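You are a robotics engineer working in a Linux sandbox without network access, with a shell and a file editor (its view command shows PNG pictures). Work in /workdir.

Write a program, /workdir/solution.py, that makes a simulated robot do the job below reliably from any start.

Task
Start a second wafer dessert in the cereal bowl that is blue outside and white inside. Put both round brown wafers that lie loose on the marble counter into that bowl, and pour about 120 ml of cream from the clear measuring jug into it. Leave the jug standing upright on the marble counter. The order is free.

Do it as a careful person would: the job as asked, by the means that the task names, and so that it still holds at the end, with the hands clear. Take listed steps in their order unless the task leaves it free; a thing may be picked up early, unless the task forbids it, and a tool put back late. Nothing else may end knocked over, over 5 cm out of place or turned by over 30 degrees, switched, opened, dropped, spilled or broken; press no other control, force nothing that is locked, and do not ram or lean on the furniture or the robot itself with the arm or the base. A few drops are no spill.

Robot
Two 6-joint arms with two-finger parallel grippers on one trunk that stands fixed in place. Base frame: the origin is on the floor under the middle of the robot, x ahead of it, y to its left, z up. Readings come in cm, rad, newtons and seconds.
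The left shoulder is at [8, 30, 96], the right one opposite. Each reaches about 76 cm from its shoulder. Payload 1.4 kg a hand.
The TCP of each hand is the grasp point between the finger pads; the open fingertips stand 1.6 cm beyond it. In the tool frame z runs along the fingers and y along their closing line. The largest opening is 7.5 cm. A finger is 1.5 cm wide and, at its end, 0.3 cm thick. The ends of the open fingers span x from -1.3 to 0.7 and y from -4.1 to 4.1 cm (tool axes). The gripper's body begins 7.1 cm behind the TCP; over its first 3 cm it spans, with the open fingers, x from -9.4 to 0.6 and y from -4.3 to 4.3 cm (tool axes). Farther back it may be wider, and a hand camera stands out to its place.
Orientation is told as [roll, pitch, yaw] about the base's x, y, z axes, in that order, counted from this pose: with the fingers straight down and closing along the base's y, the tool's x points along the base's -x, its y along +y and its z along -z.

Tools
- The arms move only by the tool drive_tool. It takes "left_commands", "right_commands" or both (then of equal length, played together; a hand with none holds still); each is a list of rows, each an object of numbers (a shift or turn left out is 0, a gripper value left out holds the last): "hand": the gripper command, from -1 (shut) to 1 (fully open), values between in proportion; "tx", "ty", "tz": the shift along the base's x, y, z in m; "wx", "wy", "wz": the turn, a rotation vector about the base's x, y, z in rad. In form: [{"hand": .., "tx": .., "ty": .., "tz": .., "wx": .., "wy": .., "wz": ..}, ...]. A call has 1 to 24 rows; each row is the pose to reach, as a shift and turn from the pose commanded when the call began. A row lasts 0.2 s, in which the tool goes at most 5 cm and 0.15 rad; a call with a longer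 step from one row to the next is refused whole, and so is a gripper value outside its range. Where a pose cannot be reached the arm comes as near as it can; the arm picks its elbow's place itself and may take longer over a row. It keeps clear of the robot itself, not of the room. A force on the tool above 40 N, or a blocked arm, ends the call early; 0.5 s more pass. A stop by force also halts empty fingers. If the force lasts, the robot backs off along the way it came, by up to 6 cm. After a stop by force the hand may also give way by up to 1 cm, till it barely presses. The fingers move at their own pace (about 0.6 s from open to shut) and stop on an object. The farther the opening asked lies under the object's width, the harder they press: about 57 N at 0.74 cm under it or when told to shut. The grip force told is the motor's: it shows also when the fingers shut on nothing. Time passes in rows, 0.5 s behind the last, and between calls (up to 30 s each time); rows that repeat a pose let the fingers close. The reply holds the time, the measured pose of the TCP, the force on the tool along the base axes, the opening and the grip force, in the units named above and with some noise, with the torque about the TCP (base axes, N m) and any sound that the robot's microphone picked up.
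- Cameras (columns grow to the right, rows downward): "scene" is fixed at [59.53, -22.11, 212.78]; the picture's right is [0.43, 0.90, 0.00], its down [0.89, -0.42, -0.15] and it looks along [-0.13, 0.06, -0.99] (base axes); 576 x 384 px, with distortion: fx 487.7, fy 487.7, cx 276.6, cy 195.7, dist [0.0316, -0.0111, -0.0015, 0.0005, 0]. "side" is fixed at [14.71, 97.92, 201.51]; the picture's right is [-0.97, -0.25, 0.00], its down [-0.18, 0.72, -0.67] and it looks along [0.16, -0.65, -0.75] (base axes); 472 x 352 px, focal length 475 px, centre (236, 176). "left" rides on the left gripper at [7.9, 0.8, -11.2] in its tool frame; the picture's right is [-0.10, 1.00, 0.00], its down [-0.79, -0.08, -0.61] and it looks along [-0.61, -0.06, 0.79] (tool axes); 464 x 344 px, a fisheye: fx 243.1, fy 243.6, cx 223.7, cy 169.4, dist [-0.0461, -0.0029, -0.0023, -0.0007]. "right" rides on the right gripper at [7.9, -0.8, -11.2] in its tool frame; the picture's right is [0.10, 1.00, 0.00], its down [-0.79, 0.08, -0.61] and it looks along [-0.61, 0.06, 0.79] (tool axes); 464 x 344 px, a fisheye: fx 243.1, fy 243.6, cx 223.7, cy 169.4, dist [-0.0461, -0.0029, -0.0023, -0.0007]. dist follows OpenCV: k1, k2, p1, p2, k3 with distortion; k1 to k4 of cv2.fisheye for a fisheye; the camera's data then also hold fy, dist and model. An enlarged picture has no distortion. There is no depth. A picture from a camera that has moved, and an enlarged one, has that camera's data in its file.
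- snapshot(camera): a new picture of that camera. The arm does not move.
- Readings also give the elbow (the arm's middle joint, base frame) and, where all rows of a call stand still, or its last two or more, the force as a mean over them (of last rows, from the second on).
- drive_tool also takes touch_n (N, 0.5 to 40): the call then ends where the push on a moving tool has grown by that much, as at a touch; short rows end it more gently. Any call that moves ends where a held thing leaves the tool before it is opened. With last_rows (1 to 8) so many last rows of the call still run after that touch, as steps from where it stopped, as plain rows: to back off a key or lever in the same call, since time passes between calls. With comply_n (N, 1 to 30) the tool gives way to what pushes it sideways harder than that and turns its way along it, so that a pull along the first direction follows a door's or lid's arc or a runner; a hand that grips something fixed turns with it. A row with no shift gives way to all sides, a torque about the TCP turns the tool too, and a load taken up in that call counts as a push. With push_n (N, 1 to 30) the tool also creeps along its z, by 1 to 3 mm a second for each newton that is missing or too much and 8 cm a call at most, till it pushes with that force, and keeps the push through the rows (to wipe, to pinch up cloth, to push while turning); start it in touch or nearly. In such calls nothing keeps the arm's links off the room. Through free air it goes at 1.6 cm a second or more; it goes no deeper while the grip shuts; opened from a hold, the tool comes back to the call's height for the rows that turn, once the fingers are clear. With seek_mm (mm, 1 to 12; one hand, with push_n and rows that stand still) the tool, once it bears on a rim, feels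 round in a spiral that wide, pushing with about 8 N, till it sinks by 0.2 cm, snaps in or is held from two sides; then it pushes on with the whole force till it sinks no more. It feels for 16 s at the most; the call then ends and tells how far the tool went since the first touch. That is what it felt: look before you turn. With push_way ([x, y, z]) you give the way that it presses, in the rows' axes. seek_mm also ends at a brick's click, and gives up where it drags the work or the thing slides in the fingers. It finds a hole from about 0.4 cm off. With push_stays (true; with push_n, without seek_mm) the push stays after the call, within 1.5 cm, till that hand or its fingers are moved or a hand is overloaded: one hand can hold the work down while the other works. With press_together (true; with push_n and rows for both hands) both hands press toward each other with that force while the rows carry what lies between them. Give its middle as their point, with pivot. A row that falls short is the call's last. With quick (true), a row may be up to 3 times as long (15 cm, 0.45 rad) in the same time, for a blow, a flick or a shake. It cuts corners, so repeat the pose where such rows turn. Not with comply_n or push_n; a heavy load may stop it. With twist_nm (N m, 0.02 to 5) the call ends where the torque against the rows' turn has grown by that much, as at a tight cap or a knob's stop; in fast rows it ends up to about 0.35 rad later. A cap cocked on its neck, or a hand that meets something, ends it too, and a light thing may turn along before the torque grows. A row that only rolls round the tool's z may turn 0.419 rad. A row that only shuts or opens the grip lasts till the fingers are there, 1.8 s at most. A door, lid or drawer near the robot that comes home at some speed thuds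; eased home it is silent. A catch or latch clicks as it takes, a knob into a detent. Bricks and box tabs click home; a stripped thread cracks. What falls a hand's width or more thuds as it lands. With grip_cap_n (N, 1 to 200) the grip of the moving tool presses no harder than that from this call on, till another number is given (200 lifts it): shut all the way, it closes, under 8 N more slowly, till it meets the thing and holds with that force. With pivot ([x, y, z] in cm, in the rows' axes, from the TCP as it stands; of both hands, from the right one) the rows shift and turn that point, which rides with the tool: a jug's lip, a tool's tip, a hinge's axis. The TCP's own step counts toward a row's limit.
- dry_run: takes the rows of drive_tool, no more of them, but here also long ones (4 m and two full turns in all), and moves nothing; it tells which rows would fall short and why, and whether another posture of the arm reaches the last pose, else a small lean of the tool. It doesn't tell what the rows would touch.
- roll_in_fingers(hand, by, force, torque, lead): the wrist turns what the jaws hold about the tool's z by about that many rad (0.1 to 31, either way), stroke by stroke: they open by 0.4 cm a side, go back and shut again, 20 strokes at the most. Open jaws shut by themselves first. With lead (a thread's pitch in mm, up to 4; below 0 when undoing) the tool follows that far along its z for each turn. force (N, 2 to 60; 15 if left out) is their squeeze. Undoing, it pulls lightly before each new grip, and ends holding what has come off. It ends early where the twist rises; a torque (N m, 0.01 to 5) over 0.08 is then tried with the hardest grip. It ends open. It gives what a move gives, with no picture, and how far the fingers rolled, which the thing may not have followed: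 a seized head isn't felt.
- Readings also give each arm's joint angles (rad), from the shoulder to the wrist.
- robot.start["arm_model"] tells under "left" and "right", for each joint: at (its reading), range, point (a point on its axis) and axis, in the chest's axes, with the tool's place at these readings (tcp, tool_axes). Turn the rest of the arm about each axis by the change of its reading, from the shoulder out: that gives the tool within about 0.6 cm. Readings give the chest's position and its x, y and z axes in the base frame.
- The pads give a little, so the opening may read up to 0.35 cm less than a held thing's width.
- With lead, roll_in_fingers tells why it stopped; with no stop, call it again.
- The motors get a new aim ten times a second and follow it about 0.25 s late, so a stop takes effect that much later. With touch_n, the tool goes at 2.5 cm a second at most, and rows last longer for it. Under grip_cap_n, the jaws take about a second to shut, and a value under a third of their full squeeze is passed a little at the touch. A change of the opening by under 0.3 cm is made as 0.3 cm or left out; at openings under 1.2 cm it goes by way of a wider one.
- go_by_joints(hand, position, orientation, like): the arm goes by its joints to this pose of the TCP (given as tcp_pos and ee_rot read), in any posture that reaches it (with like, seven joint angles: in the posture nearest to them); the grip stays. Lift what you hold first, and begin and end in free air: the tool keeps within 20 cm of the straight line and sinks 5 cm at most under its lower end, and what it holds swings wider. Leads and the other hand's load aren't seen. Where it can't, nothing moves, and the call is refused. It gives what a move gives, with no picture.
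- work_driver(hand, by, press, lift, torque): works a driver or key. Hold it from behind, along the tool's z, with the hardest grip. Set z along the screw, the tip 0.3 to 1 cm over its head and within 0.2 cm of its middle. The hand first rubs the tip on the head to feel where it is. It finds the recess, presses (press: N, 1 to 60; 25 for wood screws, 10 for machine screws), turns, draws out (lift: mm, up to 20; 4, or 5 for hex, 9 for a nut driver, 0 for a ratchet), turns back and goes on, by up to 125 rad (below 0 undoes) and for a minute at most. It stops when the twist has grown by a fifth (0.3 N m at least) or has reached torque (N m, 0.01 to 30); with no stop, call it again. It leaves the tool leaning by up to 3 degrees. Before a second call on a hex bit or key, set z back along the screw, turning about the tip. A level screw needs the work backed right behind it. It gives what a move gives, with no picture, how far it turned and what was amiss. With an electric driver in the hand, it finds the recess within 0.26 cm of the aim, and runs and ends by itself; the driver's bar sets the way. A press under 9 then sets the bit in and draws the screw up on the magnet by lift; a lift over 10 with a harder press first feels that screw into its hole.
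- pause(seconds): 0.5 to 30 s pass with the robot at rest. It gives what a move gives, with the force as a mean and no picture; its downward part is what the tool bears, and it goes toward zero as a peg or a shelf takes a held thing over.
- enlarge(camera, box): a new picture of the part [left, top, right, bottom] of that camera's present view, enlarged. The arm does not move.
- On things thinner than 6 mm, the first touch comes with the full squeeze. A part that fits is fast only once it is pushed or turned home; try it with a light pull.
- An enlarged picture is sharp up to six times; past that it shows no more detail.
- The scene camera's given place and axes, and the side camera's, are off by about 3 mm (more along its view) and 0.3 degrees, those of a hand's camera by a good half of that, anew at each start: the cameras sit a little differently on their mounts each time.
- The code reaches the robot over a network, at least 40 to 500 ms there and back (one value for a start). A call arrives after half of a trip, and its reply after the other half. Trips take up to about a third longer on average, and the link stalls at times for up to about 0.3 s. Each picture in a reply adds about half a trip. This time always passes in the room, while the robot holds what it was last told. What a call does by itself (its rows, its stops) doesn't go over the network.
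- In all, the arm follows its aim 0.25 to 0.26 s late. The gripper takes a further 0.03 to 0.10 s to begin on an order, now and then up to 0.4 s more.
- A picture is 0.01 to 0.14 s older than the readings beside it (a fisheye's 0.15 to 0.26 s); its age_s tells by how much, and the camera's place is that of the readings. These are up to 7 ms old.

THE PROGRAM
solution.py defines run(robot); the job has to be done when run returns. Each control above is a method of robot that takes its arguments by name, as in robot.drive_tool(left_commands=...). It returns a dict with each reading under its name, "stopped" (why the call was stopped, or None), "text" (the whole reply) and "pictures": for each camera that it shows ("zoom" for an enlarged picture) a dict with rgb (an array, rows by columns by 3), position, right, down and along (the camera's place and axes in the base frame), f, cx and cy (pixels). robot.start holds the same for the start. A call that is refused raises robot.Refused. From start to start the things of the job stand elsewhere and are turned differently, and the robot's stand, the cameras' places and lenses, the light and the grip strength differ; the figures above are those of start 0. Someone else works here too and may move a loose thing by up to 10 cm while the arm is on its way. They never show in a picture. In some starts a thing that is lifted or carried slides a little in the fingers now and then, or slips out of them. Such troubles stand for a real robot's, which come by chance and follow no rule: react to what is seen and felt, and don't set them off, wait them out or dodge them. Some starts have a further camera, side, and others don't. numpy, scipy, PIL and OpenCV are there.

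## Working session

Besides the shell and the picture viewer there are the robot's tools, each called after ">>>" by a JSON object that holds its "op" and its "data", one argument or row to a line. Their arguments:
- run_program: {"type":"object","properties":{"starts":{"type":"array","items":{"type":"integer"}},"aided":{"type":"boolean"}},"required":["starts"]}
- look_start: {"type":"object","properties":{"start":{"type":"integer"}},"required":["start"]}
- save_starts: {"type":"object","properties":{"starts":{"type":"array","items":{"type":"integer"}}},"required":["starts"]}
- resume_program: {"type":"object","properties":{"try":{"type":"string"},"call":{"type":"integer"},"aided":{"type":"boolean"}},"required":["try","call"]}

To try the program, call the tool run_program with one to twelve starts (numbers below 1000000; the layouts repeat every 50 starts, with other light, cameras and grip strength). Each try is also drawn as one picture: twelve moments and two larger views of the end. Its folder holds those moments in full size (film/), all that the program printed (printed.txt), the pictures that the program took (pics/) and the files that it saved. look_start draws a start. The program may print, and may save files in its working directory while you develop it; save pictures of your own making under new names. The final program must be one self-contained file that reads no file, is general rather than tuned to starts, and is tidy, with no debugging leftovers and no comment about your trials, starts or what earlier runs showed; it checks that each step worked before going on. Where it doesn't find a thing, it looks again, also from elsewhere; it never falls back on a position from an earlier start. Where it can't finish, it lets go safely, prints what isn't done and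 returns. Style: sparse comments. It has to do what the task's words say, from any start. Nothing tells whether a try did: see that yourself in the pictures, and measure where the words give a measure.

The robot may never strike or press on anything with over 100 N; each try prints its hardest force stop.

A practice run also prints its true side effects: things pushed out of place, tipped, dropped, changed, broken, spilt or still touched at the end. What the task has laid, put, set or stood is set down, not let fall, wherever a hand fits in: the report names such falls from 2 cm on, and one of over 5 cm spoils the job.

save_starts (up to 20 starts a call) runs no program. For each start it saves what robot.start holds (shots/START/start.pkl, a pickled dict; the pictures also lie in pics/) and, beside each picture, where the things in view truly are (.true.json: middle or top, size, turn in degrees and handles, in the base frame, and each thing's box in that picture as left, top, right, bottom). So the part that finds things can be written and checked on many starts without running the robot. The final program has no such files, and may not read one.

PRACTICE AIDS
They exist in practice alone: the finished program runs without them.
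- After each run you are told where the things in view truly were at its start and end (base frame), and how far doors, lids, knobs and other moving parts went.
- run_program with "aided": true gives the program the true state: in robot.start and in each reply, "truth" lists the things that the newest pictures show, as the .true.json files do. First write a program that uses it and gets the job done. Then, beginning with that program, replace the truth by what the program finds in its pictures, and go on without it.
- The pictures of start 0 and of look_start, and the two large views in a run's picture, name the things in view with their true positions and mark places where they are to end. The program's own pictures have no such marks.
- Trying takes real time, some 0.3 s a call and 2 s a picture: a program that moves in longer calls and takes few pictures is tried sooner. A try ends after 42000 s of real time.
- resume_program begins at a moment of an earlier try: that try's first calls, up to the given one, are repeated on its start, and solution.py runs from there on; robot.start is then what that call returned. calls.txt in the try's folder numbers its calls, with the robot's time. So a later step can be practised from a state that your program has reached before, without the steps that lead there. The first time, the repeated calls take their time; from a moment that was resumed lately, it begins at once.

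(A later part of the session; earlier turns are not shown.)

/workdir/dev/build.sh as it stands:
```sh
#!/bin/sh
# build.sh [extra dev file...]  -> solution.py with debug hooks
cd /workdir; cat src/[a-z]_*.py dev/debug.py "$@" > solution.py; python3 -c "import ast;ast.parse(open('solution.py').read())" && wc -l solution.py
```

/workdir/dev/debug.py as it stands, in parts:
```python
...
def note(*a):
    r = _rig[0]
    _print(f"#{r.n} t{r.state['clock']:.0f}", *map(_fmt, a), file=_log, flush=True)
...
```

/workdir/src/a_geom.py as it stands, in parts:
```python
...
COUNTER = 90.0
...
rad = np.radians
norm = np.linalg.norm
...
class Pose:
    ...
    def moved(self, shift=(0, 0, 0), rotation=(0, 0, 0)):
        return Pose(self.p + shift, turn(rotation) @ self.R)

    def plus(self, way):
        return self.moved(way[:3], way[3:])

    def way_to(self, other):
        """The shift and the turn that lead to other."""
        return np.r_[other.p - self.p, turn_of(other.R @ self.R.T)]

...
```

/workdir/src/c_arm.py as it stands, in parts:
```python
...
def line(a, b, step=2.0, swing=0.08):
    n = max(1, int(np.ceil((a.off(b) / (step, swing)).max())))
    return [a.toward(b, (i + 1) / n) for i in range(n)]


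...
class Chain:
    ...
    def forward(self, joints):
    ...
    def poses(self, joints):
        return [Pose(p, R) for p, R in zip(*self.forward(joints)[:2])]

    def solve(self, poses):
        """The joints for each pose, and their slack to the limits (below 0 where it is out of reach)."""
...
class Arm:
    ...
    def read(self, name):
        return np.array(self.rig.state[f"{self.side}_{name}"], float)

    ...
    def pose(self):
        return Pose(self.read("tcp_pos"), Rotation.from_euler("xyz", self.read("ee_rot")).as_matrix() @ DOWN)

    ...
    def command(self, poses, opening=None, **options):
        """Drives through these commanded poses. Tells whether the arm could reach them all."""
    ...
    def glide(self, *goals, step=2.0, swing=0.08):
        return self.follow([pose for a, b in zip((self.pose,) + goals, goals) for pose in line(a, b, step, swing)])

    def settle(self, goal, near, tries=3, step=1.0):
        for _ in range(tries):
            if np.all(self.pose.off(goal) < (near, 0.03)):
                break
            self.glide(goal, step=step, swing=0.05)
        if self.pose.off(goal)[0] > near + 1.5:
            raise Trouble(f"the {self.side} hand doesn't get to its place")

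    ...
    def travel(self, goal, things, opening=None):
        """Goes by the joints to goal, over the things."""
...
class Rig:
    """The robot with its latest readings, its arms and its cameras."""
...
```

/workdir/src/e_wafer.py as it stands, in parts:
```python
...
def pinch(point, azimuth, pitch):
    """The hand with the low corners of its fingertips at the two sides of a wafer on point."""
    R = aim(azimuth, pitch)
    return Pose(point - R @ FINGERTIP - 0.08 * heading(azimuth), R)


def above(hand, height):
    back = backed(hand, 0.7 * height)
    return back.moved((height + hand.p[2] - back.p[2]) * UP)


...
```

```bash
cd /workdir; ls runs | tail -15; cat dev/x7.py dev/bare.py; for r in runs/023* runs/024* runs/025*; do echo == $r; cut -c1-220 $r/log.txt | grep -v TRUE | head -60; done; sed -n 120,135p runs/026_start7/calls.txt | cut -c1-300
```

```text
017_start1
017_start16
017_start4
017_start7
018_start7
019_start7
020_start7
021_start4
022_start16
022_start4
023_start7
024_start7
025_start7
026_start4
026_start7
def run(robot):
    rig = bare(robot, 7); arm = rig.arms["left"]
    arm.aimed = arm.pose.moved([-0.21, -0.13, -1.0], [0.018, 0.037, 0.01])
    def show(tag):
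        q = arm.chain.solve([arm.aimed])[0][0]; q0 = arm.chain.solve([arm.pose])[0][0]
        note(tag, arm.pose.p, np.degrees(turn_of(arm.pose.R @ p0.R.T)), arm.lead, "dq", np.round(q - q0, 3).tolist().__repr__(), "q", np.round(arm.joints, 3).tolist().__repr__())
    p0 = arm.pose
    def attempt(tag, poses, **k):
        t0 = rig.state["clock"]; before = arm.pose
        try:
            arm.command(poses, **k); show(tag + f" ok {len(poses)} rows {rig.state['clock']-t0:.1f}s"); return True
        except Trouble as t:
            arm.aimed = before
            show(tag + f" BLOCK {rig.state['clock']-t0:.1f}s " + str(t)[25:60]); return False
    a0 = arm.aimed
    def joint(pose, d):
        q = arm.chain.solve([pose])[0][0]
        a, b = arm.chain.poses(np.array([q, q + d]))
        return pose.moved(b.p - a.p, turn_of(b.R @ a.R.T))
    up = a0.moved([-1, 0.6, 9.3], [-0.1, -0.15, -0.02])
    d = np.array([0, -0.008, -0.004, -0.003, 0, 0])
    for name, opts in (("comply", dict(comply_n=30)), ("quick", dict(quick=True)), ("touch", dict(touch_n=35))):
        attempt("lift", line(a0, up, 2.0))
        for k in range(8):
            if not attempt(name, [joint(arm.aimed, d)], **opts): break
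        attempt("down", line(arm.aimed, a0.moved(UP), 1.0))
    for speed in (4, 2, 1):
        poses = line(arm.aimed, up, 2.0)
        for k in range(12 // speed): poses.append(joint(poses[-1], d * speed))
        poses.append(joint(poses[-1], -3.5 * d))
        attempt(f"speed{speed}", poses)
        attempt("down", line(arm.aimed, a0.moved(UP), 1.0))
def bare(robot, layout):
    import pickle
    st = pickle.load(open(f"/workdir/shots/{layout}/start.pkl", "rb"))
    now = dict(robot.start)
    class R:
        start = st; Refused = robot.Refused
        def __getattr__(s, n): return getattr(robot, n)
    rig = Rig(R()); rig.state.update(now)
    for a in rig.arms.values(): a.aimed = a.pose
    return rig
== runs/023_start7
#0 t184 start [ 50.25 -17.67  99.6 ] [0. 0. 0.] [[-0.21 -0.13 -1.  ] [0.02 0.04 0.01]] dq [0.005, 0.017, -0.011, 0.022, 0.01, 0.019] F [-5.4  4.1 -0.4]
#1 t185 hold1 ok 2 rows 1.2s [ 50.21 -17.56  99.81] [0.44 0.57 0.01] [[-0.11 -0.2  -0.49] [0.   0.02 0.01]] dq [0.004, 0.009, -0.002, 0.0, 0.008, 0.013] F [ 1.  -0.8  1.1]
#2 t186 hold1 ok 2 rows 1.1s [ 50.22 -17.53  99.81] [ 0.53  0.67 -0.03] [[-0.13 -0.2  -0.01] [0.   0.01 0.01]] dq [0.005, 0.004, -0.011, 0.01, 0.009, 0.014] F [-5.8  4.8 -1.5]
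#3 t187 hold1 ok 2 rows 1.1s [ 50.13 -17.44 100.01] [0.73 1.18 0.15] [[-0.04 -0.28  0.21] [-0.  0.  0.]] dq [0.005, 0.004, -0.012, 0.001, 0.007, 0.009] F [ 1.8 -1.8  0.4]
#4 t188 hold1 ok 2 rows 1.1s [ 50.1  -17.41 100.04] [0.94 1.3  0.05] [[-0.03 -0.28  0.66] [-0.01 -0.01  0.01]] dq [0.005, -0.004, -0.007, -0.006, 0.008, 0.012] F [-2.1  2.1 -1.9]
#5 t189 hold1 ok 2 rows 1.0s [ 50.06 -17.45 100.13] [0.91 1.37 0.06] [[-0.   -0.23  1.  ] [-0.01 -0.01  0.01]] dq [0.004, -0.01, -0.005, -0.01, 0.007, 0.008] F [ 4.8 -3.   0.1]
#6 t190 hold1 ok 2 rows 1.1s [ 50.09 -17.41 100.13] [0.81 1.3  0.17] [[-0.04 -0.29  1.45] [-0.02 -0.02  0.  ]] dq [0.005, -0.014, -0.011, -0.006, 0.006, 0.006] F [ 6.4 -3.9 -0.1]
#7 t192 hold1 ok 2 rows 1.1s [ 50.16 -17.36 100.21] [0.67 1.2  0.33] [[-0.1  -0.32  1.79] [-0.02 -0.03 -0.  ]] dq [0.006, -0.018, -0.015, -0.004, 0.005, 0.003] F [12.5 -9.3  0.4]
#8 t193 hold1 ok 2 rows 1.2s [ 50.13 -17.2  100.25] [1.07 1.63 0.44] [[-0.05 -0.47  2.19] [-0.03 -0.04 -0.  ]] dq [0.007, -0.022, -0.011, -0.022, 0.003, 0.002] F [-9.3  7.4 -5.7]
#9 t194 hold1 ok 2 rows 1.1s [ 49.95 -17.27 100.36] [1.21 1.75 0.16] [[ 0.12 -0.35  2.51] [-0.04 -0.05 -0.  ]] dq [0.004, -0.028, -0.006, -0.033, 0.003, 0.001] F [ 4.7 -3.1 -1.2]
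#10 t195 hold1 ok 2 rows 1.1s [ 49.92 -17.29 100.29] [0.93 1.5  0.31] [[ 0.09 -0.35  3.04] [-0.04 -0.06 -0.01]] dq [0.003, -0.028, -0.023, -0.017, -0.001, -0.005] F [ 0.2  0.7 -2.4]
#11 t196 hold1 ok 2 rows 1.0s [ 49.92 -17.29 100.4 ] [0.99 1.5  0.31] [[ 0.08 -0.36  3.33] [-0.05 -0.07 -0.01]] dq [0.003, -0.036, -0.012, -0.034, -0.002, -0.005] F [12.2 -8.  -0.9]
#12 t197 hold1 ok 2 rows 1.1s [ 49.88 -17.22 100.42] [1.18 1.83 0.29] [[ 0.12 -0.43  3.76] [-0.06 -0.08 -0.01]] dq [0.004, -0.042, -0.008, -0.047, -0.002, -0.008] F [-1.1  1.2 -4.9]
#13 t198 hold1 ok 2 rows 1.1s [ 49.9  -17.05 100.59] [1.14 1.94 0.42] [[ 0.09 -0.58  4.02] [-0.07 -0.09 -0.01]] dq [0.006, -0.042, -0.011, -0.054, -0.003, -0.012] F [ 14.  -10.3  -0.8]
#14 t199 hold1 ok 2 rows 1.1s [ 49.68 -17.14 100.58] [1.22 2.08 0.21] [[ 0.32 -0.43  4.5 ] [-0.07 -0.11 -0.01]] dq [0.002, -0.047, -0.011, -0.062, -0.005, -0.016] F [ 9.2 -6.2 -3.4]
#15 t200 hold1 ok 2 rows 1.1s [ 49.5  -17.1  100.58] [ 1.09  2.1  -0.12] [[ 0.43 -0.5   4.91] [-0.08 -0.12 -0.01]] dq [0.003, -0.049, -0.018, -0.065, 0.0, -0.018] F [-1.3  0.6 -5.3]
#16 t202 hold1 ok 2 rows 1.3s [ 49.22 -16.96 100.63] [ 1.26  2.49 -0.07] [[ 0.66 -0.63  5.28] [-0.09 -0.14 -0.01]] dq [0.003, -0.046, -0.026, -0.077, -0.0, -0.024] F [-7.8  5.7 -6.9]
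#17 t203 hold1 ok 2 rows 1.1s [ 49.34 -16.89 100.87] [0.93 2.21 0.13] [[ 0.45 -0.66  5.48] [-0.09 -0.15 -0.01]] dq [0.006, -0.054, -0.017, -0.082, 0.001, -0.03] F [12.  -9.5 -1.5]
#18 t204 hold1 ok 2 rows 1.1s [ 49.2  -16.9  101.31] [0.8  1.71 0.  ] [[ 0.63 -0.63  5.53] [-0.09 -0.15 -0.01]] dq [0.003, -0.051, -0.017, -0.092, 0.001, -0.03] F [13.1 -9.6 -2.4]
#19 t205 hold1 ok 2 rows 1.3s [ 49.11 -16.92 101.85] [ 0.62  0.97 -0.16] [[ 0.68 -0.61  5.54] [-0.1  -0.15 -0.01]] dq [0.002, -0.049, -0.018, -0.096, 0.001, -0.027] F [11.2 -7.4 -2.5]
#20 t207 TEXT 2 stopped stops so far: 1 | stopped in row 2 (left hand): the arm was blocked; the commanded pose is now the measured one
#20 t207 hold1 BLOCK 1.6s  (stopped in row 2 (left hand): the [ 48.5  -16.41 100.79] [2.7  4.55 0.19] [[0. 0. 0.] [0. 0. 0.]] dq [0.0, 0.0, 0.0, 0.0, 0.0, 0.0] F [-1.1  0.7  0.2]
== runs/024_start7
#0 t184 start [ 50.25 -17.67  99.6 ] [0. 0. 0.] [[-0.21 -0.13 -1.  ] [0.02 0.04 0.01]] dq [0.005, 0.017, -0.011, 0.022, 0.01, 0.019] q [0.667, 0.853, 1.016, 0.119, 0.86, -0.25]
#1 t186 lift ok 6 rows 2.0s [ 48.64 -16.37 101.84] [1.4  3.21 0.32] [[ 0.4  -0.83  6.76] [-0.11 -0.17 -0.02]] dq [0.008, -0.058, -0.044, -0.078, 0.001, -0.029] q [0.667, 0.771, 1.038, 0.225, 0.859, -0.229]
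#2 t187 j2 -0.008 ok 1 rows 0.9s [ 48.54 -16.36 102.82] [0.99 2.69 0.37] [[ 0.42 -0.78  6.27] [-0.1  -0.17 -0.02]] dq [0.007, -0.053, -0.035, -0.087, -0.001, -0.03] q [0.667, 0.757, 1.033, 0.23, 0.86, -0.227]
#3 t188 j2 -0.008 ok 1 rows 0.9s [ 48.44 -16.29 102.93] [1.06 2.82 0.39] [[ 0.44 -0.78  6.65] [-0.11 -0.17 -0.02]] dq [0.007, -0.056, -0.037, -0.091, -0.001, -0.031] q [0.667, 0.756, 1.031, 0.239, 0.86, -0.227]
#4 t189 TEXT 1 stopped stops so far: 1 | stopped in row 1 (left hand): the arm was blocked; the commanded pose is now the measured one
#4 t189 j2 -0.008 BLOCK 1.4s  (stopped in row 1 (left hand): the [ 47.71 -15.71 101.38] [3.51 7.1  1.01] [[0. 0. 0.] [0. 0. 0.]] dq [0.0, 0.0, 0.0, 0.0, 0.0, 0.0] q [0.667, 0.759, 1.042, 0.297, 0.862, -0.206]
== runs/025_start7
#1 t186 lift ok 5 rows 1.8s [ 48.71 -16.47 101.72] [1.05 2.19 0.29] [[ 0.33 -0.73  6.18] [-0.1  -0.15 -0.02]] dq [0.006, -0.056, -0.031, -0.078, -0.003, -0.023] q [0.667, 0.766, 1.061, 0.194, 0.86, -0.236]
#2 t186 comply ok 1 rows 0.9s [ 48.56 -16.41 102.34] [0.82 2.   0.28] [[ 0.45 -0.77  6.28] [-0.11 -0.16 -0.01]] dq [0.006, -0.053, -0.035, -0.087, -0.002, -0.024] q [0.668, 0.756, 1.059, 0.201, 0.862, -0.234]
#3 t188 TEXT 1 stopped stops so far: 1 | stopped in row 1 (left hand): the arm was blocked; the commanded pose is now the measured one
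#3 t188 comply BLOCK 1.4s  (stopped in row 1 (left hand): the [ 47.91 -15.94 101.03] [2.78 5.68 0.76] [[ 0.65 -0.47  1.31] [-0.03 -0.06 -0.01]] dq [0.0, -0.001, -0.012, -0.045, -0.001, -0.02] q [0.668, 0.757, 1.07, 0.248
#4 t189 down ok 4 rows 1.5s [ 49.68 -17.48 100.29] [1.12 2.81 0.61] [[ 0.36 -0.32 -0.69] [-0.   -0.01 -0.  ]] dq [0.001, 0.022, -0.008, -0.019, 0.003, -0.007] q [0.67, 0.845, 0.979, 0.199, 0.867, -0.223]
#5 t191 lift ok 5 rows 1.7s [ 48.59 -16.49 102.35] [0.76 2.31 0.78] [[ 0.45 -0.71  5.55] [-0.1  -0.15 -0.02]] dq [0.004, -0.045, -0.031, -0.08, -0.01, -0.035] q [0.67, 0.757, 1.058, 0.199, 0.871, -0.223]
#6 t192 quick ok 1 rows 1.1s [ 48.44 -16.49 102.67] [0.78 2.57 0.82] [[ 0.57 -0.69  5.95] [-0.1  -0.17 -0.02]] dq [0.003, -0.049, -0.029, -0.095, -0.011, -0.039] q [0.672, 0.752, 1.054, 0.208, 0.871, -0.218]
#7 t194 TEXT 1 stopped stops so far: 2 | stopped in row 1 (left hand): the arm was blocked; the commanded pose is now the measured one
#7 t194 quick BLOCK 1.4s  (stopped in row 1 (left hand): the [ 47.76 -15.99 101.17] [3.16 6.28 1.24] [[ 0.68 -0.5   1.5 ] [-0.04 -0.06 -0.01]] dq [-0.0, -0.004, -0.008, -0.056, -0.003, -0.014] q [0.672, 0.756, 1.063, 0.2
#8 t195 down ok 4 rows 1.5s [ 49.7  -17.54 100.19] [1.26 2.46 0.61] [[ 0.34 -0.26 -0.59] [-0.   -0.01 -0.  ]] dq [-0.0, 0.02, -0.009, -0.018, -0.0, -0.001] q [0.674, 0.846, 0.979, 0.197, 0.873, -0.229]
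#9 t197 lift ok 5 rows 1.7s [ 48.55 -16.64 102.07] [1.1  2.4  0.55] [[ 0.49 -0.56  5.83] [-0.1  -0.15 -0.02]] dq [0.001, -0.054, -0.021, -0.089, -0.011, -0.03] q [0.672, 0.766, 1.051, 0.204, 0.867, -0.229]
#10 t198 touch ok 1 rows 1.0s [ 48.47 -16.61 102.36] [0.97 2.39 0.61] [[ 0.54 -0.57  6.26] [-0.11 -0.17 -0.02]] dq [0.001, -0.056, -0.026, -0.094, -0.011, -0.033] q [0.674, 0.759, 1.051, 0.208, 0.869, -0.225]
#11 t199 TEXT 1 stopped stops so far: 3 | stopped in row 1 (left hand): the arm was blocked; the commanded pose is now the measured one
#11 t199 touch BLOCK 1.4s  (stopped in row 1 (left hand): the [ 47.72 -16.07 101.17] [3.12 6.35 1.14] [[ 0.75 -0.54  1.19] [-0.04 -0.07 -0.01]] dq [0.0, 0.001, -0.008, -0.057, -0.001, -0.021] q [0.674, 0.757, 1.058, 0.26
#12 t201 down ok 4 rows 1.5s [ 49.53 -17.48 100.35] [1.3  2.97 0.75] [[ 0.51 -0.32 -0.75] [-0.   -0.01 -0.  ]] dq [-0.001, 0.027, -0.012, -0.023, -0.001, -0.009] q [0.674, 0.84, 0.984, 0.202, 0.873, -0.222]
#13 t204 TEXT 9 stopped stops so far: 4 | stopped in row 9 (left hand): the arm was blocked; the commanded pose is now the measured one
#13 t204 speed4 BLOCK 3.0s  (stopped in row 9 (left hand): the [ 47.51 -15.94 105.85] [0.34 4.47 1.42] [[ 2.02 -1.54 -5.5 ] [ 0.02 -0.03 -0.01]] dq [0.002, 0.132, -0.023, -0.094, 0.003, -0.04] q [0.672, 0.709, 1.004, 0.2
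#14 t205 down ok 1 rows 0.9s [ 47.91 -16.16 104.36] [1.03 4.77 1.38] [[ 2.13 -1.64 -4.76] [ 0.   -0.05 -0.01]] dq [0.002, 0.131, -0.035, -0.106, 0.001, -0.041] q [0.67, 0.737, 1.005, 0.284, 0.869, -0.188]
#15 t208 TEXT 12 stopped stops so far: 5 | stopped in row 12 (left hand): the arm was blocked; the commanded pose is now the measured one
#15 t208 speed2 BLOCK 3.6s  (stopped in row 12 (left hand): th [ 47.29 -15.91 113.39] [-4.21  0.05  0.7 ] [[ 0.62 -0.25 -9.03] [0.09 0.08 0.01]] dq [0.002, 0.045, 0.191, -0.103, 0.017, -0.019] q [0.67, 0.691, 0.813, 0.38
#16 t210 down ok 6 rows 1.9s [ 49.2  -17.49 107.87] [-3.66 -1.17 -0.09] [[ 0.84 -0.31 -8.27] [0.08 0.06 0.01]] dq [0.002, 0.092, 0.083, -0.06, 0.022, -0.028] q [0.672, 0.773, 0.888, 0.241, 0.852, -0.202]
#17 t215 TEXT 18 stopped left hand out of reach, approached as far as the arm can: row 17 (row 17: the arm is stretched; short by 0.8 cm and 0.017 rad) | stops so far: 6 | stopped in row 18 (left hand): the arm was block
#17 t215 speed1 BLOCK 4.6s  (stopped in row 18 (left hand): th [ 49.25 -17.77 115.3 ] [-7.01 -4.29 -1.01] [[-0.05  0.28 -7.43] [0.06 0.05 0.01]] dq [0.001, -0.078, 0.368, -0.192, 0.015, -0.016] q [0.67, 0.941, 0.335, 0.5
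#18 t217 down ok 9 rows 2.5s [ 49.92 -17.86 105.31] [-1.38  0.45 -0.45] [[ 0.12  0.06 -5.71] [0.04 0.03 0.02]] dq [0.004, 0.013, 0.163, -0.123, 0.025, -0.007] q [0.668, 0.852, 0.812, 0.298, 0.846, -0.223]
120 194.2 s snapshot
121 195.2 s enlarge
122 196.6 s drive_tool
123 197.9 s drive_tool
124 199.1 s drive_tool
125 200.8 s drive_tool
126 202.9 s drive_tool
127 204.9 s drive_tool
128 206.7 s drive_tool
129 206.9 s enlarge
130 210.0 s drive_tool
131 213.6 s drive_tool
132 213.8 s enlarge
133 217.3 s drive_tool
134 220.6 s drive_tool
135 220.8 s enlarge
```

```bash
cd /workdir; cp -r src dev/src_026; cat > dev/x8.py <<'EOF'
def run(robot):
    rig = Rig(robot); arm = rig.arms["left"]
    def show(tag):
        q = arm.chain.solve([arm.aimed])[0][0]; q0 = arm.chain.solve([arm.pose])[0][0]
        l = arm.lead
        note(tag, arm.pose.p, l, "pos", norm(l[:3]), "rot", repr(round(float(norm(l[3:])), 3)), "dq", np.round(q - q0, 3).tolist().__repr__(), arm.read("ft_force"))
    arm.glide(arm.pose.moved([-3, 0, 0]), arm.pose.moved([-3, 0, 14]), step=3)
    for place, az, pitch in (((52, 35), 0, 22), ((52, -3), -40, 48), ((62, 35), 0, 45)):
        hand = pinch(np.array([*place, COUNTER]), rad(az), rad(pitch))
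        arm.travel(above(hand, 8), np.zeros((0, 3)), 0)
        arm.settle(above(hand, 1), 0.5)
        show("over")
        try:
            for k in range(40):
                # keep the tip where it is by pressing in the way that the arm gives
                q = arm.joints
                p, R, places, axes = arm.chain.forward(q[None])
                J = np.cross(axes[0], p[0] - places[0])
                K = np.array([1, 1, 1, 5.0, 5.0, 5.0])
                dq = -K * J[:, 2]
                dq *= 0.35 / abs(J[:, 2] @ dq)
                a, b = arm.chain.poses(np.array([q, q + dq]))
                arm.command([arm.aimed.plus(a.way_to(b))] * 1)
                show("press")
        except Trouble as t:
            note("STOP", str(t))
        arm.aimed = arm.pose
        arm.command(line(arm.aimed, above(hand, 10), 2.0))
EOF
sh dev/build.sh dev/x8.py
```

```text
1500 solution.py
```

>>> {"op": "run_program", "data": {
  "starts": [7],
  "aided": true
}}

```text
start 7: the program ran to its end; ended at 125 s after 123 calls; force stops 0; side effects: none; picture: runs/027_start7/film.png
truly, at the start (base frame, cm): vanilla wafer middle [54.5, 23.3, 90.4], turned -16.0 degrees; cereal bowl middle [66.4, 9.4, 93.4], turned 79.0 degrees; vanilla wafer middle [50.7, 6.5, 90.4], turned -9.0 degrees; measuring jug middle [62.2, -18.9, 97.2], turned 28.0 degrees; counter front top [61.0, 5.0, 90.0], turned -90.0 degrees; right dish cupboard door middle [52.4, -21.9, 51.1], turned to 0.0 degrees (shut 0.0, open 108.0); left dish cupboard door middle [52.4, 17.9, 51.1], turned to 0.0 degrees (shut 0.0, open 108.0)
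truly, at the end (base frame, cm): vanilla wafer middle [54.5, 23.3, 90.4], turned -16.0 degrees; cereal bowl middle [66.4, 9.4, 93.4], turned 79.0 degrees; vanilla wafer middle [50.7, 6.5, 90.4], turned -9.0 degrees; measuring jug middle [62.2, -18.9, 97.2], turned 28.0 degrees; counter front top [61.0, 5.0, 90.0], turned -90.0 degrees; stemless glass middle [87.0, 54.0, 96.0], turned -92.0 degrees; kitchen scale tare button middle [69.8, 69.9, 91.9], slid to -0.0 (shut 0.0, open 0.2); top utensil unit drawer middle [72.3, 63.0, 78.0], slid to 0.0 (shut 0.0, open 47.5); serving spoon middle [95.6, 40.1, 91.3], turned -6.0 degrees; right dish cupboard door middle [52.4, -21.9, 51.1], turned to 0.0 degrees (shut 0.0, open 108.0)
truly, parts that move: right dish cupboard door turns from 0 (shut) to 108 (open) degrees: 0 at the start, 0 to 0 on the way, 0 at the end; left dish cupboard door turns from 0 (shut) to 108 (open) degrees: 0 at the start, 0 to 0 on the way, 0 at the end; kitchen scale tare button slides from 0 (shut) to 2 (open) mm: -0 at the start, -0 to -0 on the way, -0 at the end; top utensil unit drawer slides from 0 (shut) to 475 (open) mm: 0 at the start, 0 to 0 on the way, 0 at the end; second utensil unit drawer slides from 0 (shut) to 475 (open) mm: 0 at the start, 0 to 0 on the way, 0 at the end
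```

```bash
cd /workdir; grep -v TRUE runs/027_start7/log.txt | cut -c1-220
```

```text
#4 t7 over [51.64 35.06 92.39] [-0.08 -0.08 -0.38 -0.01  0.   -0.  ] pos 0.40 rot 0.009 dq [-0.001, 0.003, 0.009, -0.007, -0.008, -0.003] [3.3 0.  2.5]
#5 t8 press [51.49 34.99 92.08] [-0.11 -0.03 -0.42 -0.01  0.01  0.  ] pos 0.43 rot 0.011 dq [-0.001, 0.008, 0.003, 0.0, -0.004, 0.001] [-0.1 -0.1  1.1]
#6 t8 press [51.49 34.97 92.07] [-0.29 -0.03 -0.76 -0.01  0.02  0.  ] pos 0.81 rot 0.023 dq [-0.001, 0.013, 0.006, 0.003, -0.003, 0.002] [4.8 0.6 4. ]
#7 t9 press [51.48 34.92 92.02] [-0.46  0.01 -1.06 -0.01  0.03  0.  ] pos 1.15 rot 0.033 dq [-0.003, 0.017, 0.01, 0.005, -0.005, 0.001] [-5.7 -0.9  0.4]
#8 t10 press [51.47 35.01 92.02] [-0.64 -0.1  -1.41 -0.01  0.04  0.  ] pos 1.55 rot 0.044 dq [-0.0, 0.023, 0.013, 0.007, -0.002, 0.002] [-3.6 -1.1  2.1]
#9 t11 press [51.48 34.98 92.02] [-0.83 -0.09 -1.75 -0.01  0.05  0.  ] pos 1.94 rot 0.055 dq [-0.001, 0.028, 0.017, 0.01, -0.001, 0.003] [2.  0.2 6. ]
#10 t12 press [51.48 34.99 91.98] [-1.01 -0.12 -2.06 -0.01  0.07  0.  ] pos 2.30 rot 0.067 dq [-0.001, 0.034, 0.019, 0.014, -0.002, 0.001] [-0.4  0.4  6.5]
#11 t13 press [51.49 34.98 91.97] [-1.2  -0.13 -2.4  -0.01  0.08  0.  ] pos 2.69 rot 0.079 dq [-0.001, 0.04, 0.022, 0.017, -0.001, 0.003] [3.3 1.  8.4]
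#12 t14 press [51.47 34.92 91.91] [-1.37 -0.09 -2.69 -0.01  0.08  0.  ] pos 3.02 rot 0.085 dq [-0.003, 0.042, 0.029, 0.014, -0.002, 0.001] [ 1.3 -1.   6.5]
#13 t15 press [51.47 35.03 91.89] [-1.55 -0.21 -3.02 -0.01  0.09  0.  ] pos 3.40 rot 0.094 dq [-0.001, 0.045, 0.037, 0.012, -0.003, 0.002] [ 0.5 -0.1  8.7]
#14 t16 press [51.47 35.01 91.82] [-1.73 -0.21 -3.3  -0.02  0.1   0.  ] pos 3.73 rot 0.104 dq [-0.001, 0.049, 0.041, 0.013, -0.003, 0.001] [-8.3 -1.5  7.1]
#15 t16 press [51.47 34.98 91.81] [-1.91 -0.2  -3.64 -0.02  0.11  0.  ] pos 4.11 rot 0.115 dq [-0.002, 0.056, 0.043, 0.016, -0.003, 0.001] [-4.5 -0.8  8.3]
#16 t17 press [51.47 35.   91.79] [-2.09 -0.24 -3.97 -0.02  0.13  0.  ] pos 4.49 rot 0.126 dq [-0.001, 0.062, 0.045, 0.019, -0.001, 0.002] [-4.1 -1.3 10.7]
#17 t18 press [51.48 34.99 91.78] [-2.29 -0.25 -4.3  -0.02  0.14  0.  ] pos 4.88 rot 0.137 dq [-0.001, 0.068, 0.049, 0.02, -0.001, 0.002] [ 0.9 -0.2 13.2]
#18 t19 press [51.48 35.03 91.77] [-2.47 -0.31 -4.64 -0.02  0.15  0.  ] pos 5.27 rot 0.147 dq [-0.001, 0.073, 0.054, 0.019, -0.003, 0.002] [-0.3  1.2 13.7]
#19 t20 press [51.49 34.99 91.74] [-2.66 -0.28 -4.96 -0.02  0.16  0.  ] pos 5.64 rot 0.158 dq [-0.002, 0.08, 0.056, 0.023, -0.003, 0.002] [ 0.8  0.3 15.8]
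#20 t21 press [51.47 35.03 91.68] [-2.82 -0.34 -5.25 -0.02  0.16  0.  ] pos 5.97 rot 0.166 dq [-0.0, 0.083, 0.062, 0.02, -0.001, 0.002] [-5.1 -1.  14.3]
#21 t22 press [51.48 35.04 91.65] [-3.01 -0.37 -5.57 -0.02  0.17  0.  ] pos 6.34 rot 0.175 dq [-0.0, 0.088, 0.067, 0.02, -0.001, 0.003] [-4.  -0.3 16.7]
#22 t23 press [51.46 35.02 91.62] [-3.17 -0.37 -5.89 -0.02  0.19  0.  ] pos 6.70 rot 0.187 dq [-0.001, 0.097, 0.066, 0.024, -0.001, 0.002] [-3.6 -0.4 17.6]
#23 t24 press [51.49 34.93 91.61] [-3.38 -0.3  -6.23 -0.02  0.2   0.  ] pos 7.09 rot 0.197 dq [-0.003, 0.103, 0.07, 0.024, -0.001, 0.001] [-4.  -0.4 18.9]
#24 t24 press [51.5  35.01 91.59] [-3.57 -0.39 -6.55 -0.02  0.21  0.  ] pos 7.47 rot 0.206 dq [-0.0, 0.107, 0.076, 0.023, 0.001, 0.003] [-1.  -0.9 20.2]
#25 t25 press [51.49 34.94 91.55] [-3.74 -0.34 -6.86 -0.02  0.22  0.  ] pos 7.82 rot 0.22 dq [-0.002, 0.118, 0.071, 0.031, 0.001, 0.001] [-1.2  0.1 21.7]
#26 t26 press [51.41 35.01 91.45] [-3.84 -0.43 -7.11 -0.03  0.23  0.  ] pos 8.09 rot 0.227 dq [-0.0, 0.125, 0.071, 0.031, 0.002, 0.003] [-0.7  0.1 23.5]
#27 t27 press [51.48 34.99 91.48] [-4.09 -0.43 -7.49 -0.03  0.23  0.  ] pos 8.54 rot 0.236 dq [-0.001, 0.128, 0.082, 0.026, 0.001, 0.002] [-5.3 -1.1 22.5]
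#28 t28 press [51.34 34.99 91.31] [-4.13 -0.45 -7.67 -0.03  0.24  0.  ] pos 8.72 rot 0.241 dq [-0.001, 0.135, 0.079, 0.027, 0.001, 0.003] [-3.  -0.3 24.2]
#29 t29 press [51.35 34.95 91.25] [-4.32 -0.42 -7.96 -0.03  0.25  0.  ] pos 9.06 rot 0.252 dq [-0.002, 0.143, 0.079, 0.03, 0.0, 0.002] [-4.2 -0.8 25.4]
#30 t30 press [51.34 34.93 90.99] [-4.49 -0.42 -8.05 -0.03  0.25  0.  ] pos 9.22 rot 0.255 dq [-0.002, 0.142, 0.085, 0.028, 0.002, 0.002] [-4.  -0.1 25.7]
#31 t31 press [51.32 34.93 90.79] [-4.65 -0.44 -8.19 -0.03  0.26  0.  ] pos 9.43 rot 0.261 dq [-0.002, 0.146, 0.086, 0.029, 0.001, 0.002] [-4.3  0.2 25.5]
#32 t32 press [51.32 34.98 90.76] [-4.83 -0.51 -8.51 -0.03  0.27  0.  ] pos 9.80 rot 0.27 dq [-0.001, 0.152, 0.091, 0.027, 0.002, 0.003] [-1.   0.  28.1]
#33 t32 press [51.32 35.01 90.73] [-5.   -0.55 -8.83 -0.03  0.28  0.  ] pos 10.17 rot 0.277 dq [-0.0, 0.156, 0.098, 0.023, 0.002, 0.002] [-3.8  0.1 29.1]
#34 t33 press [51.32 35.05 90.68] [-5.18 -0.61 -9.13 -0.03  0.29  0.  ] pos 10.52 rot 0.287 dq [0.001, 0.164, 0.098, 0.025, 0.002, 0.003] [-5.7 -1.1 29. ]
#35 t34 press [51.32 34.99 90.66] [-5.36 -0.57 -9.46 -0.03  0.29  0.  ] pos 10.89 rot 0.296 dq [-0.001, 0.172, 0.1, 0.024, 0.001, 0.001] [-5.8  0.3 30.1]
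#36 t36 TEXT 1 stopped stops so far: 1 | stopped in row 1 (left hand): the arm was blocked (hand on something outside); the commanded pose is now the measured one
#36 t36 STOP the move stopped in row 1 (left hand): the arm was blocked (hand on something outside)
#40 t44 over [50.92 -2.11 92.9 ] [ 0.41 -0.32  0.79 -0.02 -0.02  0.  ] pos 0.94 rot 0.027 dq [-0.001, -0.003, -0.011, -0.012, -0.005, 0.008] [-4.1  2.2  0.4]
#41 t45 press [50.9  -2.13 92.85] [ 0.29 -0.21  0.49 -0.02 -0.01  0.  ] pos 0.60 rot 0.018 dq [-0.002, 0.0, -0.01, -0.005, -0.006, 0.007] [-5.5  4.5  1.3]
#42 t46 press [50.86 -2.15 92.8 ] [ 0.19 -0.09  0.19 -0.01 -0.    0.  ] pos 0.28 rot 0.012 dq [-0.003, 0.002, -0.006, -0.004, -0.007, 0.006] [-4.6  2.   2.9]
#43 t47 press [50.92 -2.05 92.78] [-0.   -0.09 -0.14 -0.    0.   -0.  ] pos 0.17 rot 0.006 dq [-0.001, 0.004, -0.001, -0.002, -0.006, 0.0] [-9.3  6.7  2. ]
#44 t48 press [50.86 -2.2  92.77] [-0.08  0.16 -0.48  0.    0.01 -0.  ] pos 0.51 rot 0.012 dq [-0.003, 0.006, 0.004, 0.002, -0.006, 0.0] [-3.   2.3  4. ]
#45 t48 press [50.89 -2.16 92.76] [-0.25  0.22 -0.82  0.01  0.02 -0.  ] pos 0.88 rot 0.023 dq [-0.003, 0.009, 0.006, 0.007, -0.006, 0.0] [-0.1  0.4  5. ]
#46 t49 press [50.87 -2.18 92.75] [-0.36  0.34 -1.16  0.02  0.03 -0.  ] pos 1.26 rot 0.033 dq [-0.003, 0.013, 0.007, 0.012, -0.006, -0.0] [ 1.3 -0.9  6. ]
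#47 t50 press [50.83 -2.22 92.72] [-0.46  0.47 -1.48  0.02  0.04 -0.  ] pos 1.62 rot 0.042 dq [-0.005, 0.016, 0.011, 0.015, -0.009, -0.001] [-4.7  4.2  4.7]
#48 t51 press [50.9  -2.14 92.75] [-0.67  0.49 -1.86  0.03  0.05 -0.  ] pos 2.03 rot 0.054 dq [-0.002, 0.021, 0.012, 0.022, -0.006, -0.0] [ 2.  -1.3  7. ]
#49 t52 press [50.86 -2.17 92.7 ] [-0.76  0.62 -2.15  0.03  0.05 -0.  ] pos 2.37 rot 0.063 dq [-0.003, 0.024, 0.014, 0.025, -0.007, -0.001] [-3.6  2.3  6.6]
#50 t53 press [50.89 -2.08 92.64] [-0.93  0.63 -2.44  0.04  0.06 -0.  ] pos 2.69 rot 0.07 dq [-0.001, 0.026, 0.018, 0.026, -0.004, -0.002] [-9.   6.4  5.4]
#51 t54 press [50.84 -2.2  92.63] [-1.02  0.85 -2.78  0.04  0.07 -0.  ] pos 3.08 rot 0.081 dq [-0.004, 0.03, 0.021, 0.031, -0.007, -0.001] [-4.1  3.4  7.5]
#52 t55 press [50.85 -2.19 92.61] [-1.16  0.94 -3.11  0.05  0.08 -0.  ] pos 3.45 rot 0.092 dq [-0.003, 0.034, 0.022, 0.036, -0.004, -0.001] [-0.5  0.5  8.4]
#53 t56 press [50.82 -2.22 92.58] [-1.27  1.07 -3.43  0.06  0.09 -0.  ] pos 3.81 rot 0.103 dq [-0.005, 0.038, 0.023, 0.042, -0.007, -0.002] [-2.7  2.6 10.1]
#54 t57 press [50.87 -2.16 92.58] [-1.46  1.11 -3.78  0.06  0.09 -0.  ] pos 4.20 rot 0.113 dq [-0.003, 0.042, 0.025, 0.046, -0.004, -0.001] [-0.5 -0.7 11.3]
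#55 t58 press [50.86 -2.17 92.53] [-1.59  1.22 -4.08  0.07  0.1   0.  ] pos 4.54 rot 0.122 dq [-0.003, 0.046, 0.028, 0.049, -0.003, -0.0] [-3.3  2.9 11. ]
#56 t58 press [50.87 -2.15 92.51] [-1.73  1.3  -4.41  0.07  0.11 -0.  ] pos 4.91 rot 0.132 dq [-0.003, 0.05, 0.028, 0.054, -0.004, -0.002] [-3.8  2.5 11.9]
#57 t60 press [50.86 -2.18 92.5 ] [-1.86  1.43 -4.75  0.08  0.11  0.  ] pos 5.29 rot 0.138 dq [-0.003, 0.052, 0.037, 0.049, -0.003, -0.0] [-9.   5.6 11.7]
#58 t60 press [50.86 -2.18 92.49] [-2.    1.53 -5.09  0.08  0.12  0.  ] pos 5.67 rot 0.149 dq [-0.003, 0.057, 0.038, 0.054, -0.001, -0.001] [-4.4  3.1 12.6]
#59 t61 press [50.83 -2.22 92.47] [-2.11  1.67 -5.41  0.09  0.13  0.  ] pos 6.04 rot 0.155 dq [-0.004, 0.06, 0.045, 0.051, -0.002, -0.001] [-4.6  2.7 13. ]
#60 t62 press [50.87 -2.17 92.42] [-2.29  1.72 -5.71  0.09  0.14  0.  ] pos 6.39 rot 0.165 dq [-0.002, 0.064, 0.046, 0.055, -0.0, -0.001] [-4.8  4.3 14. ]
#61 t63 press [50.83 -2.22 92.39] [-2.38  1.87 -6.03  0.1   0.14 -0.  ] pos 6.75 rot 0.174 dq [-0.004, 0.068, 0.049, 0.057, -0.004, -0.004] [-7.8  5.3 12.7]
#62 t64 press [50.79 -2.25 92.36] [-2.48  2.   -6.35  0.1   0.15  0.  ] pos 7.10 rot 0.18 dq [-0.005, 0.071, 0.054, 0.055, -0.002, -0.003] [-8.8  6.  14.2]
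#63 t65 press [50.82 -2.23 92.36] [-2.65  2.08 -6.7   0.11  0.16  0.  ] pos 7.50 rot 0.191 dq [-0.004, 0.076, 0.055, 0.059, -0.001, -0.002] [-5.6  3.4 15.8]
#64 t66 press [50.87 -2.16 92.32] [-2.84  2.11 -7.01  0.12  0.17  0.  ] pos 7.85 rot 0.202 dq [-0.002, 0.082, 0.053, 0.067, 0.0, -0.002] [-5.2  5.1 16.3]
#65 t67 press [50.78 -2.32 92.27] [-2.89  2.37 -7.31  0.12  0.17  0.  ] pos 8.21 rot 0.205 dq [-0.006, 0.082, 0.066, 0.057, -0.001, -0.003] [-10.3   6.8  16.9]
#66 t68 press [50.86 -2.2  92.26] [-3.11  2.35 -7.65  0.13  0.18  0.  ] pos 8.58 rot 0.218 dq [-0.003, 0.09, 0.062, 0.066, 0.0, -0.004] [-8.5  5.2 18.1]
#67 t68 press [50.9  -2.15 92.23] [-3.29  2.4  -7.97  0.13  0.18  0.  ] pos 8.94 rot 0.226 dq [-0.001, 0.094, 0.065, 0.068, 0.001, -0.003] [-9.   6.4 18.2]
#68 t69 press [50.87 -2.2  92.21] [-3.4   2.55 -8.29  0.13  0.19  0.  ] pos 9.32 rot 0.234 dq [-0.003, 0.098, 0.069, 0.067, 0.001, -0.004] [-10.2   6.1  20.1]
#69 t70 press [50.84 -2.23 92.19] [-3.51  2.68 -8.62  0.14  0.2   0.  ] pos 9.69 rot 0.245 dq [-0.003, 0.105, 0.068, 0.072, 0.003, -0.004] [-8.6  5.5 20.5]
#70 t71 press [50.87 -2.21 92.16] [-3.68  2.76 -8.94  0.14  0.2   0.  ] pos 10.05 rot 0.25 dq [-0.003, 0.107, 0.076, 0.068, 0.001, -0.003] [-7.5  5.5 21.7]
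#71 t72 press [50.84 -2.27 92.11] [-3.78  2.92 -9.24  0.15  0.21  0.  ] pos 10.41 rot 0.261 dq [-0.003, 0.113, 0.075, 0.073, 0.004, -0.002] [-8.6  5.7 22.4]
#72 t73 press [50.77 -2.31 91.88] [-3.85  3.06 -9.36  0.16  0.22  0.  ] pos 10.58 rot 0.268 dq [-0.006, 0.116, 0.073, 0.079, 0.001, -0.005] [-10.9   7.4  22.3]
#73 t74 press [50.83 -2.25 91.96] [-4.06  3.11 -9.79  0.16  0.23  0.  ] pos 11.04 rot 0.277 dq [-0.004, 0.123, 0.076, 0.078, 0.002, -0.005] [-7.9  5.8 24. ]
#74 t75 press [50.83 -2.22 91.58] [-4.2   3.18 -9.76  0.16  0.23  0.  ] pos 11.09 rot 0.28 dq [-0.003, 0.122, 0.078, 0.081, 0.004, -0.005] [-10.    6.   23.4]
#75 t76 press [50.8  -2.28 91.51] [ -4.31   3.34 -10.04   0.17   0.23   0.  ] pos 11.42 rot 0.286 dq [-0.004, 0.124, 0.084, 0.077, 0.004, -0.005] [-9.9  7.1 24.7]
#76 t76 press [50.83 -2.25 91.49] [ -4.48   3.42 -10.37   0.17   0.24   0.  ] pos 11.80 rot 0.29 dq [-0.003, 0.127, 0.093, 0.071, 0.004, -0.006] [-10.3   7.4  24.1]
#77 t77 press [50.74 -2.36 91.44] [ -4.53   3.63 -10.66   0.17   0.24   0.  ] pos 12.14 rot 0.299 dq [-0.007, 0.133, 0.093, 0.073, 0.002, -0.006] [-11.6   8.2  26.3]
#78 t78 press [50.8  -2.32 91.44] [ -4.74   3.7  -11.01   0.18   0.25   0.  ] pos 12.54 rot 0.306 dq [-0.005, 0.137, 0.1, 0.069, 0.005, -0.005] [-10.9   8.2  27.2]
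#79 t80 TEXT 1 stopped stops so far: 2 | stopped in row 1 (left hand): the arm was blocked (hand on something outside); the commanded pose is now the measured one
#79 t80 STOP the move stopped in row 1 (left hand): the arm was blocked (hand on something outside)
#82 t87 over [60.41 35.21 92.81] [ 0.56 -0.26  0.97  0.01 -0.03  0.  ] pos 1.15 rot 0.033 dq [0.009, -0.009, -0.007, -0.017, 0.011, 0.008] [-4.3  0.2  2.3]
#83 t88 press [60.43 35.18 92.65] [ 0.37 -0.24  0.78  0.   -0.02  0.  ] pos 0.90 rot 0.023 dq [0.007, -0.009, -0.005, -0.01, 0.006, 0.004] [-8.1 -0.7 -0.9]
#84 t89 press [60.42 35.2  92.46] [ 0.21 -0.28  0.63  0.   -0.02 -0.  ] pos 0.72 rot 0.016 dq [0.006, -0.01, -0.001, -0.006, 0.003, 0.004] [0.9 1.1 3.4]
#85 t90 press [60.41 35.21 92.44] [ 0.05 -0.3   0.3   0.   -0.01  0.  ] pos 0.43 rot 0.006 dq [0.007, -0.006, 0.001, -0.001, 0.006, 0.005] [-2.1 -0.2  1.5]
#86 t91 press [60.41 35.2  92.42] [-0.13 -0.31 -0.03 -0.    0.01 -0.  ] pos 0.34 rot 0.005 dq [0.006, -0.003, 0.003, 0.005, 0.004, 0.004] [1.7 1.3 2.3]
#87 t92 press [60.39 35.16 92.41] [-0.28 -0.28 -0.37 -0.    0.01 -0.  ] pos 0.54 rot 0.015 dq [0.005, 0.001, 0.005, 0.008, 0.003, 0.004] [-0.8  0.6  3.1]
#88 t92 press [60.4  35.16 92.4 ] [-0.46 -0.3  -0.71 -0.    0.03 -0.  ] pos 0.90 rot 0.026 dq [0.005, 0.005, 0.008, 0.013, 0.002, 0.004] [2.6 0.7 6.6]
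#89 t94 press [60.4  35.22 92.32] [-0.64 -0.37 -0.98 -0.    0.03  0.  ] pos 1.23 rot 0.034 dq [0.007, 0.006, 0.012, 0.016, 0.006, 0.005] [-8.  -0.9  1.6]
#90 t94 press [60.41 35.18 92.33] [-0.82 -0.35 -1.34 -0.01  0.04 -0.  ] pos 1.61 rot 0.045 dq [0.005, 0.01, 0.015, 0.02, 0.003, 0.004] [-3.8  0.2  4.7]
#91 t95 press [60.41 35.19 92.31] [-1.   -0.38 -1.67 -0.01  0.06  0.  ] pos 1.98 rot 0.056 dq [0.005, 0.014, 0.016, 0.026, 0.002, 0.005] [-4.9  0.6  4.7]
#92 t96 press [60.41 35.18 92.28] [-1.17 -0.38 -1.98 -0.01  0.07 -0.  ] pos 2.34 rot 0.067 dq [0.005, 0.018, 0.018, 0.031, 0.003, 0.004] [-2.2 -0.2  5.2]
#93 t97 press [60.39 35.18 92.26] [-1.32 -0.4  -2.31 -0.01  0.08 -0.  ] pos 2.70 rot 0.076 dq [0.005, 0.021, 0.021, 0.033, 0.002, 0.004] [-3.  -0.1  6.7]
#94 t98 press [60.39 35.18 92.25] [-1.5  -0.41 -2.65 -0.01  0.09 -0.  ] pos 3.07 rot 0.087 dq [0.005, 0.026, 0.023, 0.038, 0.002, 0.005] [-2.3  1.   6.8]
#95 t99 press [60.39 35.21 92.2 ] [-1.67 -0.46 -2.95 -0.01  0.1  -0.  ] pos 3.42 rot 0.096 dq [0.006, 0.029, 0.025, 0.042, 0.003, 0.005] [-8.9 -0.7  6.8]
#96 t100 press [60.4  35.2  92.21] [-1.86 -0.46 -3.31 -0.01  0.1  -0.  ] pos 3.82 rot 0.105 dq [0.005, 0.032, 0.031, 0.042, 0.001, 0.004] [-2.1  1.   9.1]
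#97 t101 press [60.4  35.24 92.19] [-2.03 -0.52 -3.64 -0.01  0.12 -0.  ] pos 4.20 rot 0.116 dq [0.006, 0.037, 0.032, 0.047, 0.002, 0.005] [-0.4  0.1 10.7]
#98 t102 press [60.4  35.21 92.15] [-2.21 -0.51 -3.95 -0.02  0.13  0.  ] pos 4.55 rot 0.127 dq [0.005, 0.041, 0.032, 0.053, 0.004, 0.006] [-2.4 -0.1 10.7]
#99 t102 press [60.42 35.21 92.1 ] [-2.4  -0.52 -4.25 -0.01  0.13  0.  ] pos 4.91 rot 0.128 dq [0.005, 0.039, 0.049, 0.04, 0.004, 0.005] [-8.  -0.3  9.6]
#100 t103 press [60.42 35.22 92.07] [-2.58 -0.55 -4.57 -0.02  0.14  0.  ] pos 5.27 rot 0.139 dq [0.006, 0.044, 0.049, 0.046, 0.004, 0.006] [-6.9 -0.4 11.4]
#101 t104 press [60.43 35.22 92.07] [-2.76 -0.56 -4.91 -0.02  0.15  0.  ] pos 5.67 rot 0.15 dq [0.005, 0.049, 0.051, 0.05, 0.002, 0.005] [-2.  -0.1 13.3]
#102 t105 press [60.43 35.19 92.05] [-2.94 -0.55 -5.24 -0.02  0.16  0.  ] pos 6.04 rot 0.159 dq [0.004, 0.053, 0.054, 0.051, 0.001, 0.005] [-4.3  0.6 13.7]
#103 t106 press [60.43 35.2  92.02] [-3.11 -0.57 -5.56 -0.02  0.17  0.  ] pos 6.40 rot 0.17 dq [0.004, 0.058, 0.054, 0.057, 0.002, 0.005] [-3.5  0.4 14.4]
#104 t107 press [60.39 35.2  91.98] [-3.25 -0.59 -5.87 -0.02  0.17  0.  ] pos 6.74 rot 0.175 dq [0.005, 0.062, 0.06, 0.053, 0.004, 0.006] [-10.4  -0.4  14. ]
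#105 t108 press [60.41 35.2  91.97] [-3.44 -0.61 -6.21 -0.02  0.18  0.  ] pos 7.13 rot 0.186 dq [0.005, 0.066, 0.062, 0.057, 0.004, 0.006] [-3.3  0.9 16.1]
#106 t108 press [60.41 35.21 91.95] [-3.62 -0.63 -6.54 -0.02  0.2   0.  ] pos 7.50 rot 0.197 dq [0.004, 0.072, 0.062, 0.063, 0.002, 0.006] [-2.2  0.5 17.4]
#107 t109 press [60.39 35.21 91.88] [-3.78 -0.65 -6.82 -0.02  0.2   0.  ] pos 7.82 rot 0.204 dq [0.005, 0.076, 0.066, 0.062, 0.003, 0.005] [-9.3 -0.7 15.8]
#108 t110 press [60.39 35.2  91.85] [-3.95 -0.65 -7.14 -0.02  0.21  0.  ] pos 8.18 rot 0.215 dq [0.005, 0.082, 0.065, 0.067, 0.003, 0.005] [-10.5   0.3  16.6]
#109 t111 press [60.42 35.23 91.85] [-4.16 -0.7  -7.49 -0.03  0.22  0.  ] pos 8.59 rot 0.224 dq [0.005, 0.086, 0.069, 0.069, 0.003, 0.005] [-9.2 -0.2 17.3]
#110 t112 press [60.43 35.23 91.83] [-4.35 -0.72 -7.81 -0.03  0.23  0.  ] pos 8.97 rot 0.229 dq [0.005, 0.087, 0.08, 0.062, 0.003, 0.005] [-9.2 -0.7 18.6]
#111 t113 press [60.44 35.23 91.82] [-4.53 -0.73 -8.15 -0.03  0.24  0.  ] pos 9.36 rot 0.244 dq [0.005, 0.096, 0.073, 0.074, 0.003, 0.005] [-4.2  0.  20.9]
#112 t114 press [60.43 35.23 91.75] [-4.7  -0.75 -8.43 -0.03  0.25  0.  ] pos 9.68 rot 0.248 dq [0.005, 0.098, 0.083, 0.067, 0.005, 0.006] [-10.3  -0.4  20.2]
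#113 t115 press [60.43 35.25 91.73] [-4.88 -0.78 -8.76 -0.03  0.26  0.  ] pos 10.06 rot 0.258 dq [0.006, 0.104, 0.082, 0.071, 0.006, 0.007] [-8.2 -0.3 22.7]
#114 t116 press [60.43 35.23 91.72] [-5.05 -0.78 -9.1  -0.03  0.27  0.  ] pos 10.44 rot 0.268 dq [0.004, 0.111, 0.083, 0.075, 0.002, 0.006] [-11.   -0.7  21.8]
#115 t116 press [60.44 35.22 91.68] [-5.24 -0.78 -9.41 -0.03  0.27  0.  ] pos 10.80 rot 0.273 dq [0.004, 0.113, 0.092, 0.068, 0.001, 0.006] [-10.   -0.1  23.6]
#116 t117 press [60.43 35.23 91.57] [-5.41 -0.81 -9.65 -0.03  0.28  0.  ] pos 11.09 rot 0.284 dq [0.004, 0.119, 0.088, 0.076, 0.002, 0.006] [-8.4 -0.3 24.7]
#117 t118 press [60.41 35.24 91.23] [-5.57 -0.84 -9.66 -0.03  0.28  0.  ] pos 11.18 rot 0.286 dq [0.005, 0.118, 0.092, 0.075, 0.005, 0.006] [-9.1 -1.2 24.9]
#118 t119 press [60.41 35.23 91.08] [-5.75 -0.84 -9.85 -0.03  0.29  0.  ] pos 11.44 rot 0.293 dq [0.005, 0.121, 0.093, 0.078, 0.005, 0.005] [-10.7  -1.4  24.7]
#119 t120 press [60.4  35.3  91.04] [ -5.92  -0.93 -10.16  -0.03   0.3    0.  ] pos 11.80 rot 0.302 dq [0.007, 0.127, 0.094, 0.08, 0.008, 0.006] [-12.9  -0.7  24.8]
#120 t121 press [60.34 35.24 90.95] [ -6.04  -0.89 -10.42  -0.03   0.31   0.  ] pos 12.08 rot 0.31 dq [0.005, 0.135, 0.092, 0.083, 0.006, 0.005] [-11.6  -0.3  26.2]
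#121 t122 press [60.27 35.22 90.81] [ -6.15  -0.88 -10.63  -0.03   0.31   0.  ] pos 12.31 rot 0.312 dq [0.005, 0.137, 0.098, 0.076, 0.006, 0.006] [-9.4  0.9 27.6]
#122 t123 TEXT 1 stopped stops so far: 3 | stopped in row 1 (left hand): the arm was blocked (hand on something outside); the commanded pose is now the measured one
#122 t123 STOP the move stopped in row 1 (left hand): the arm was blocked (hand on something outside)
```

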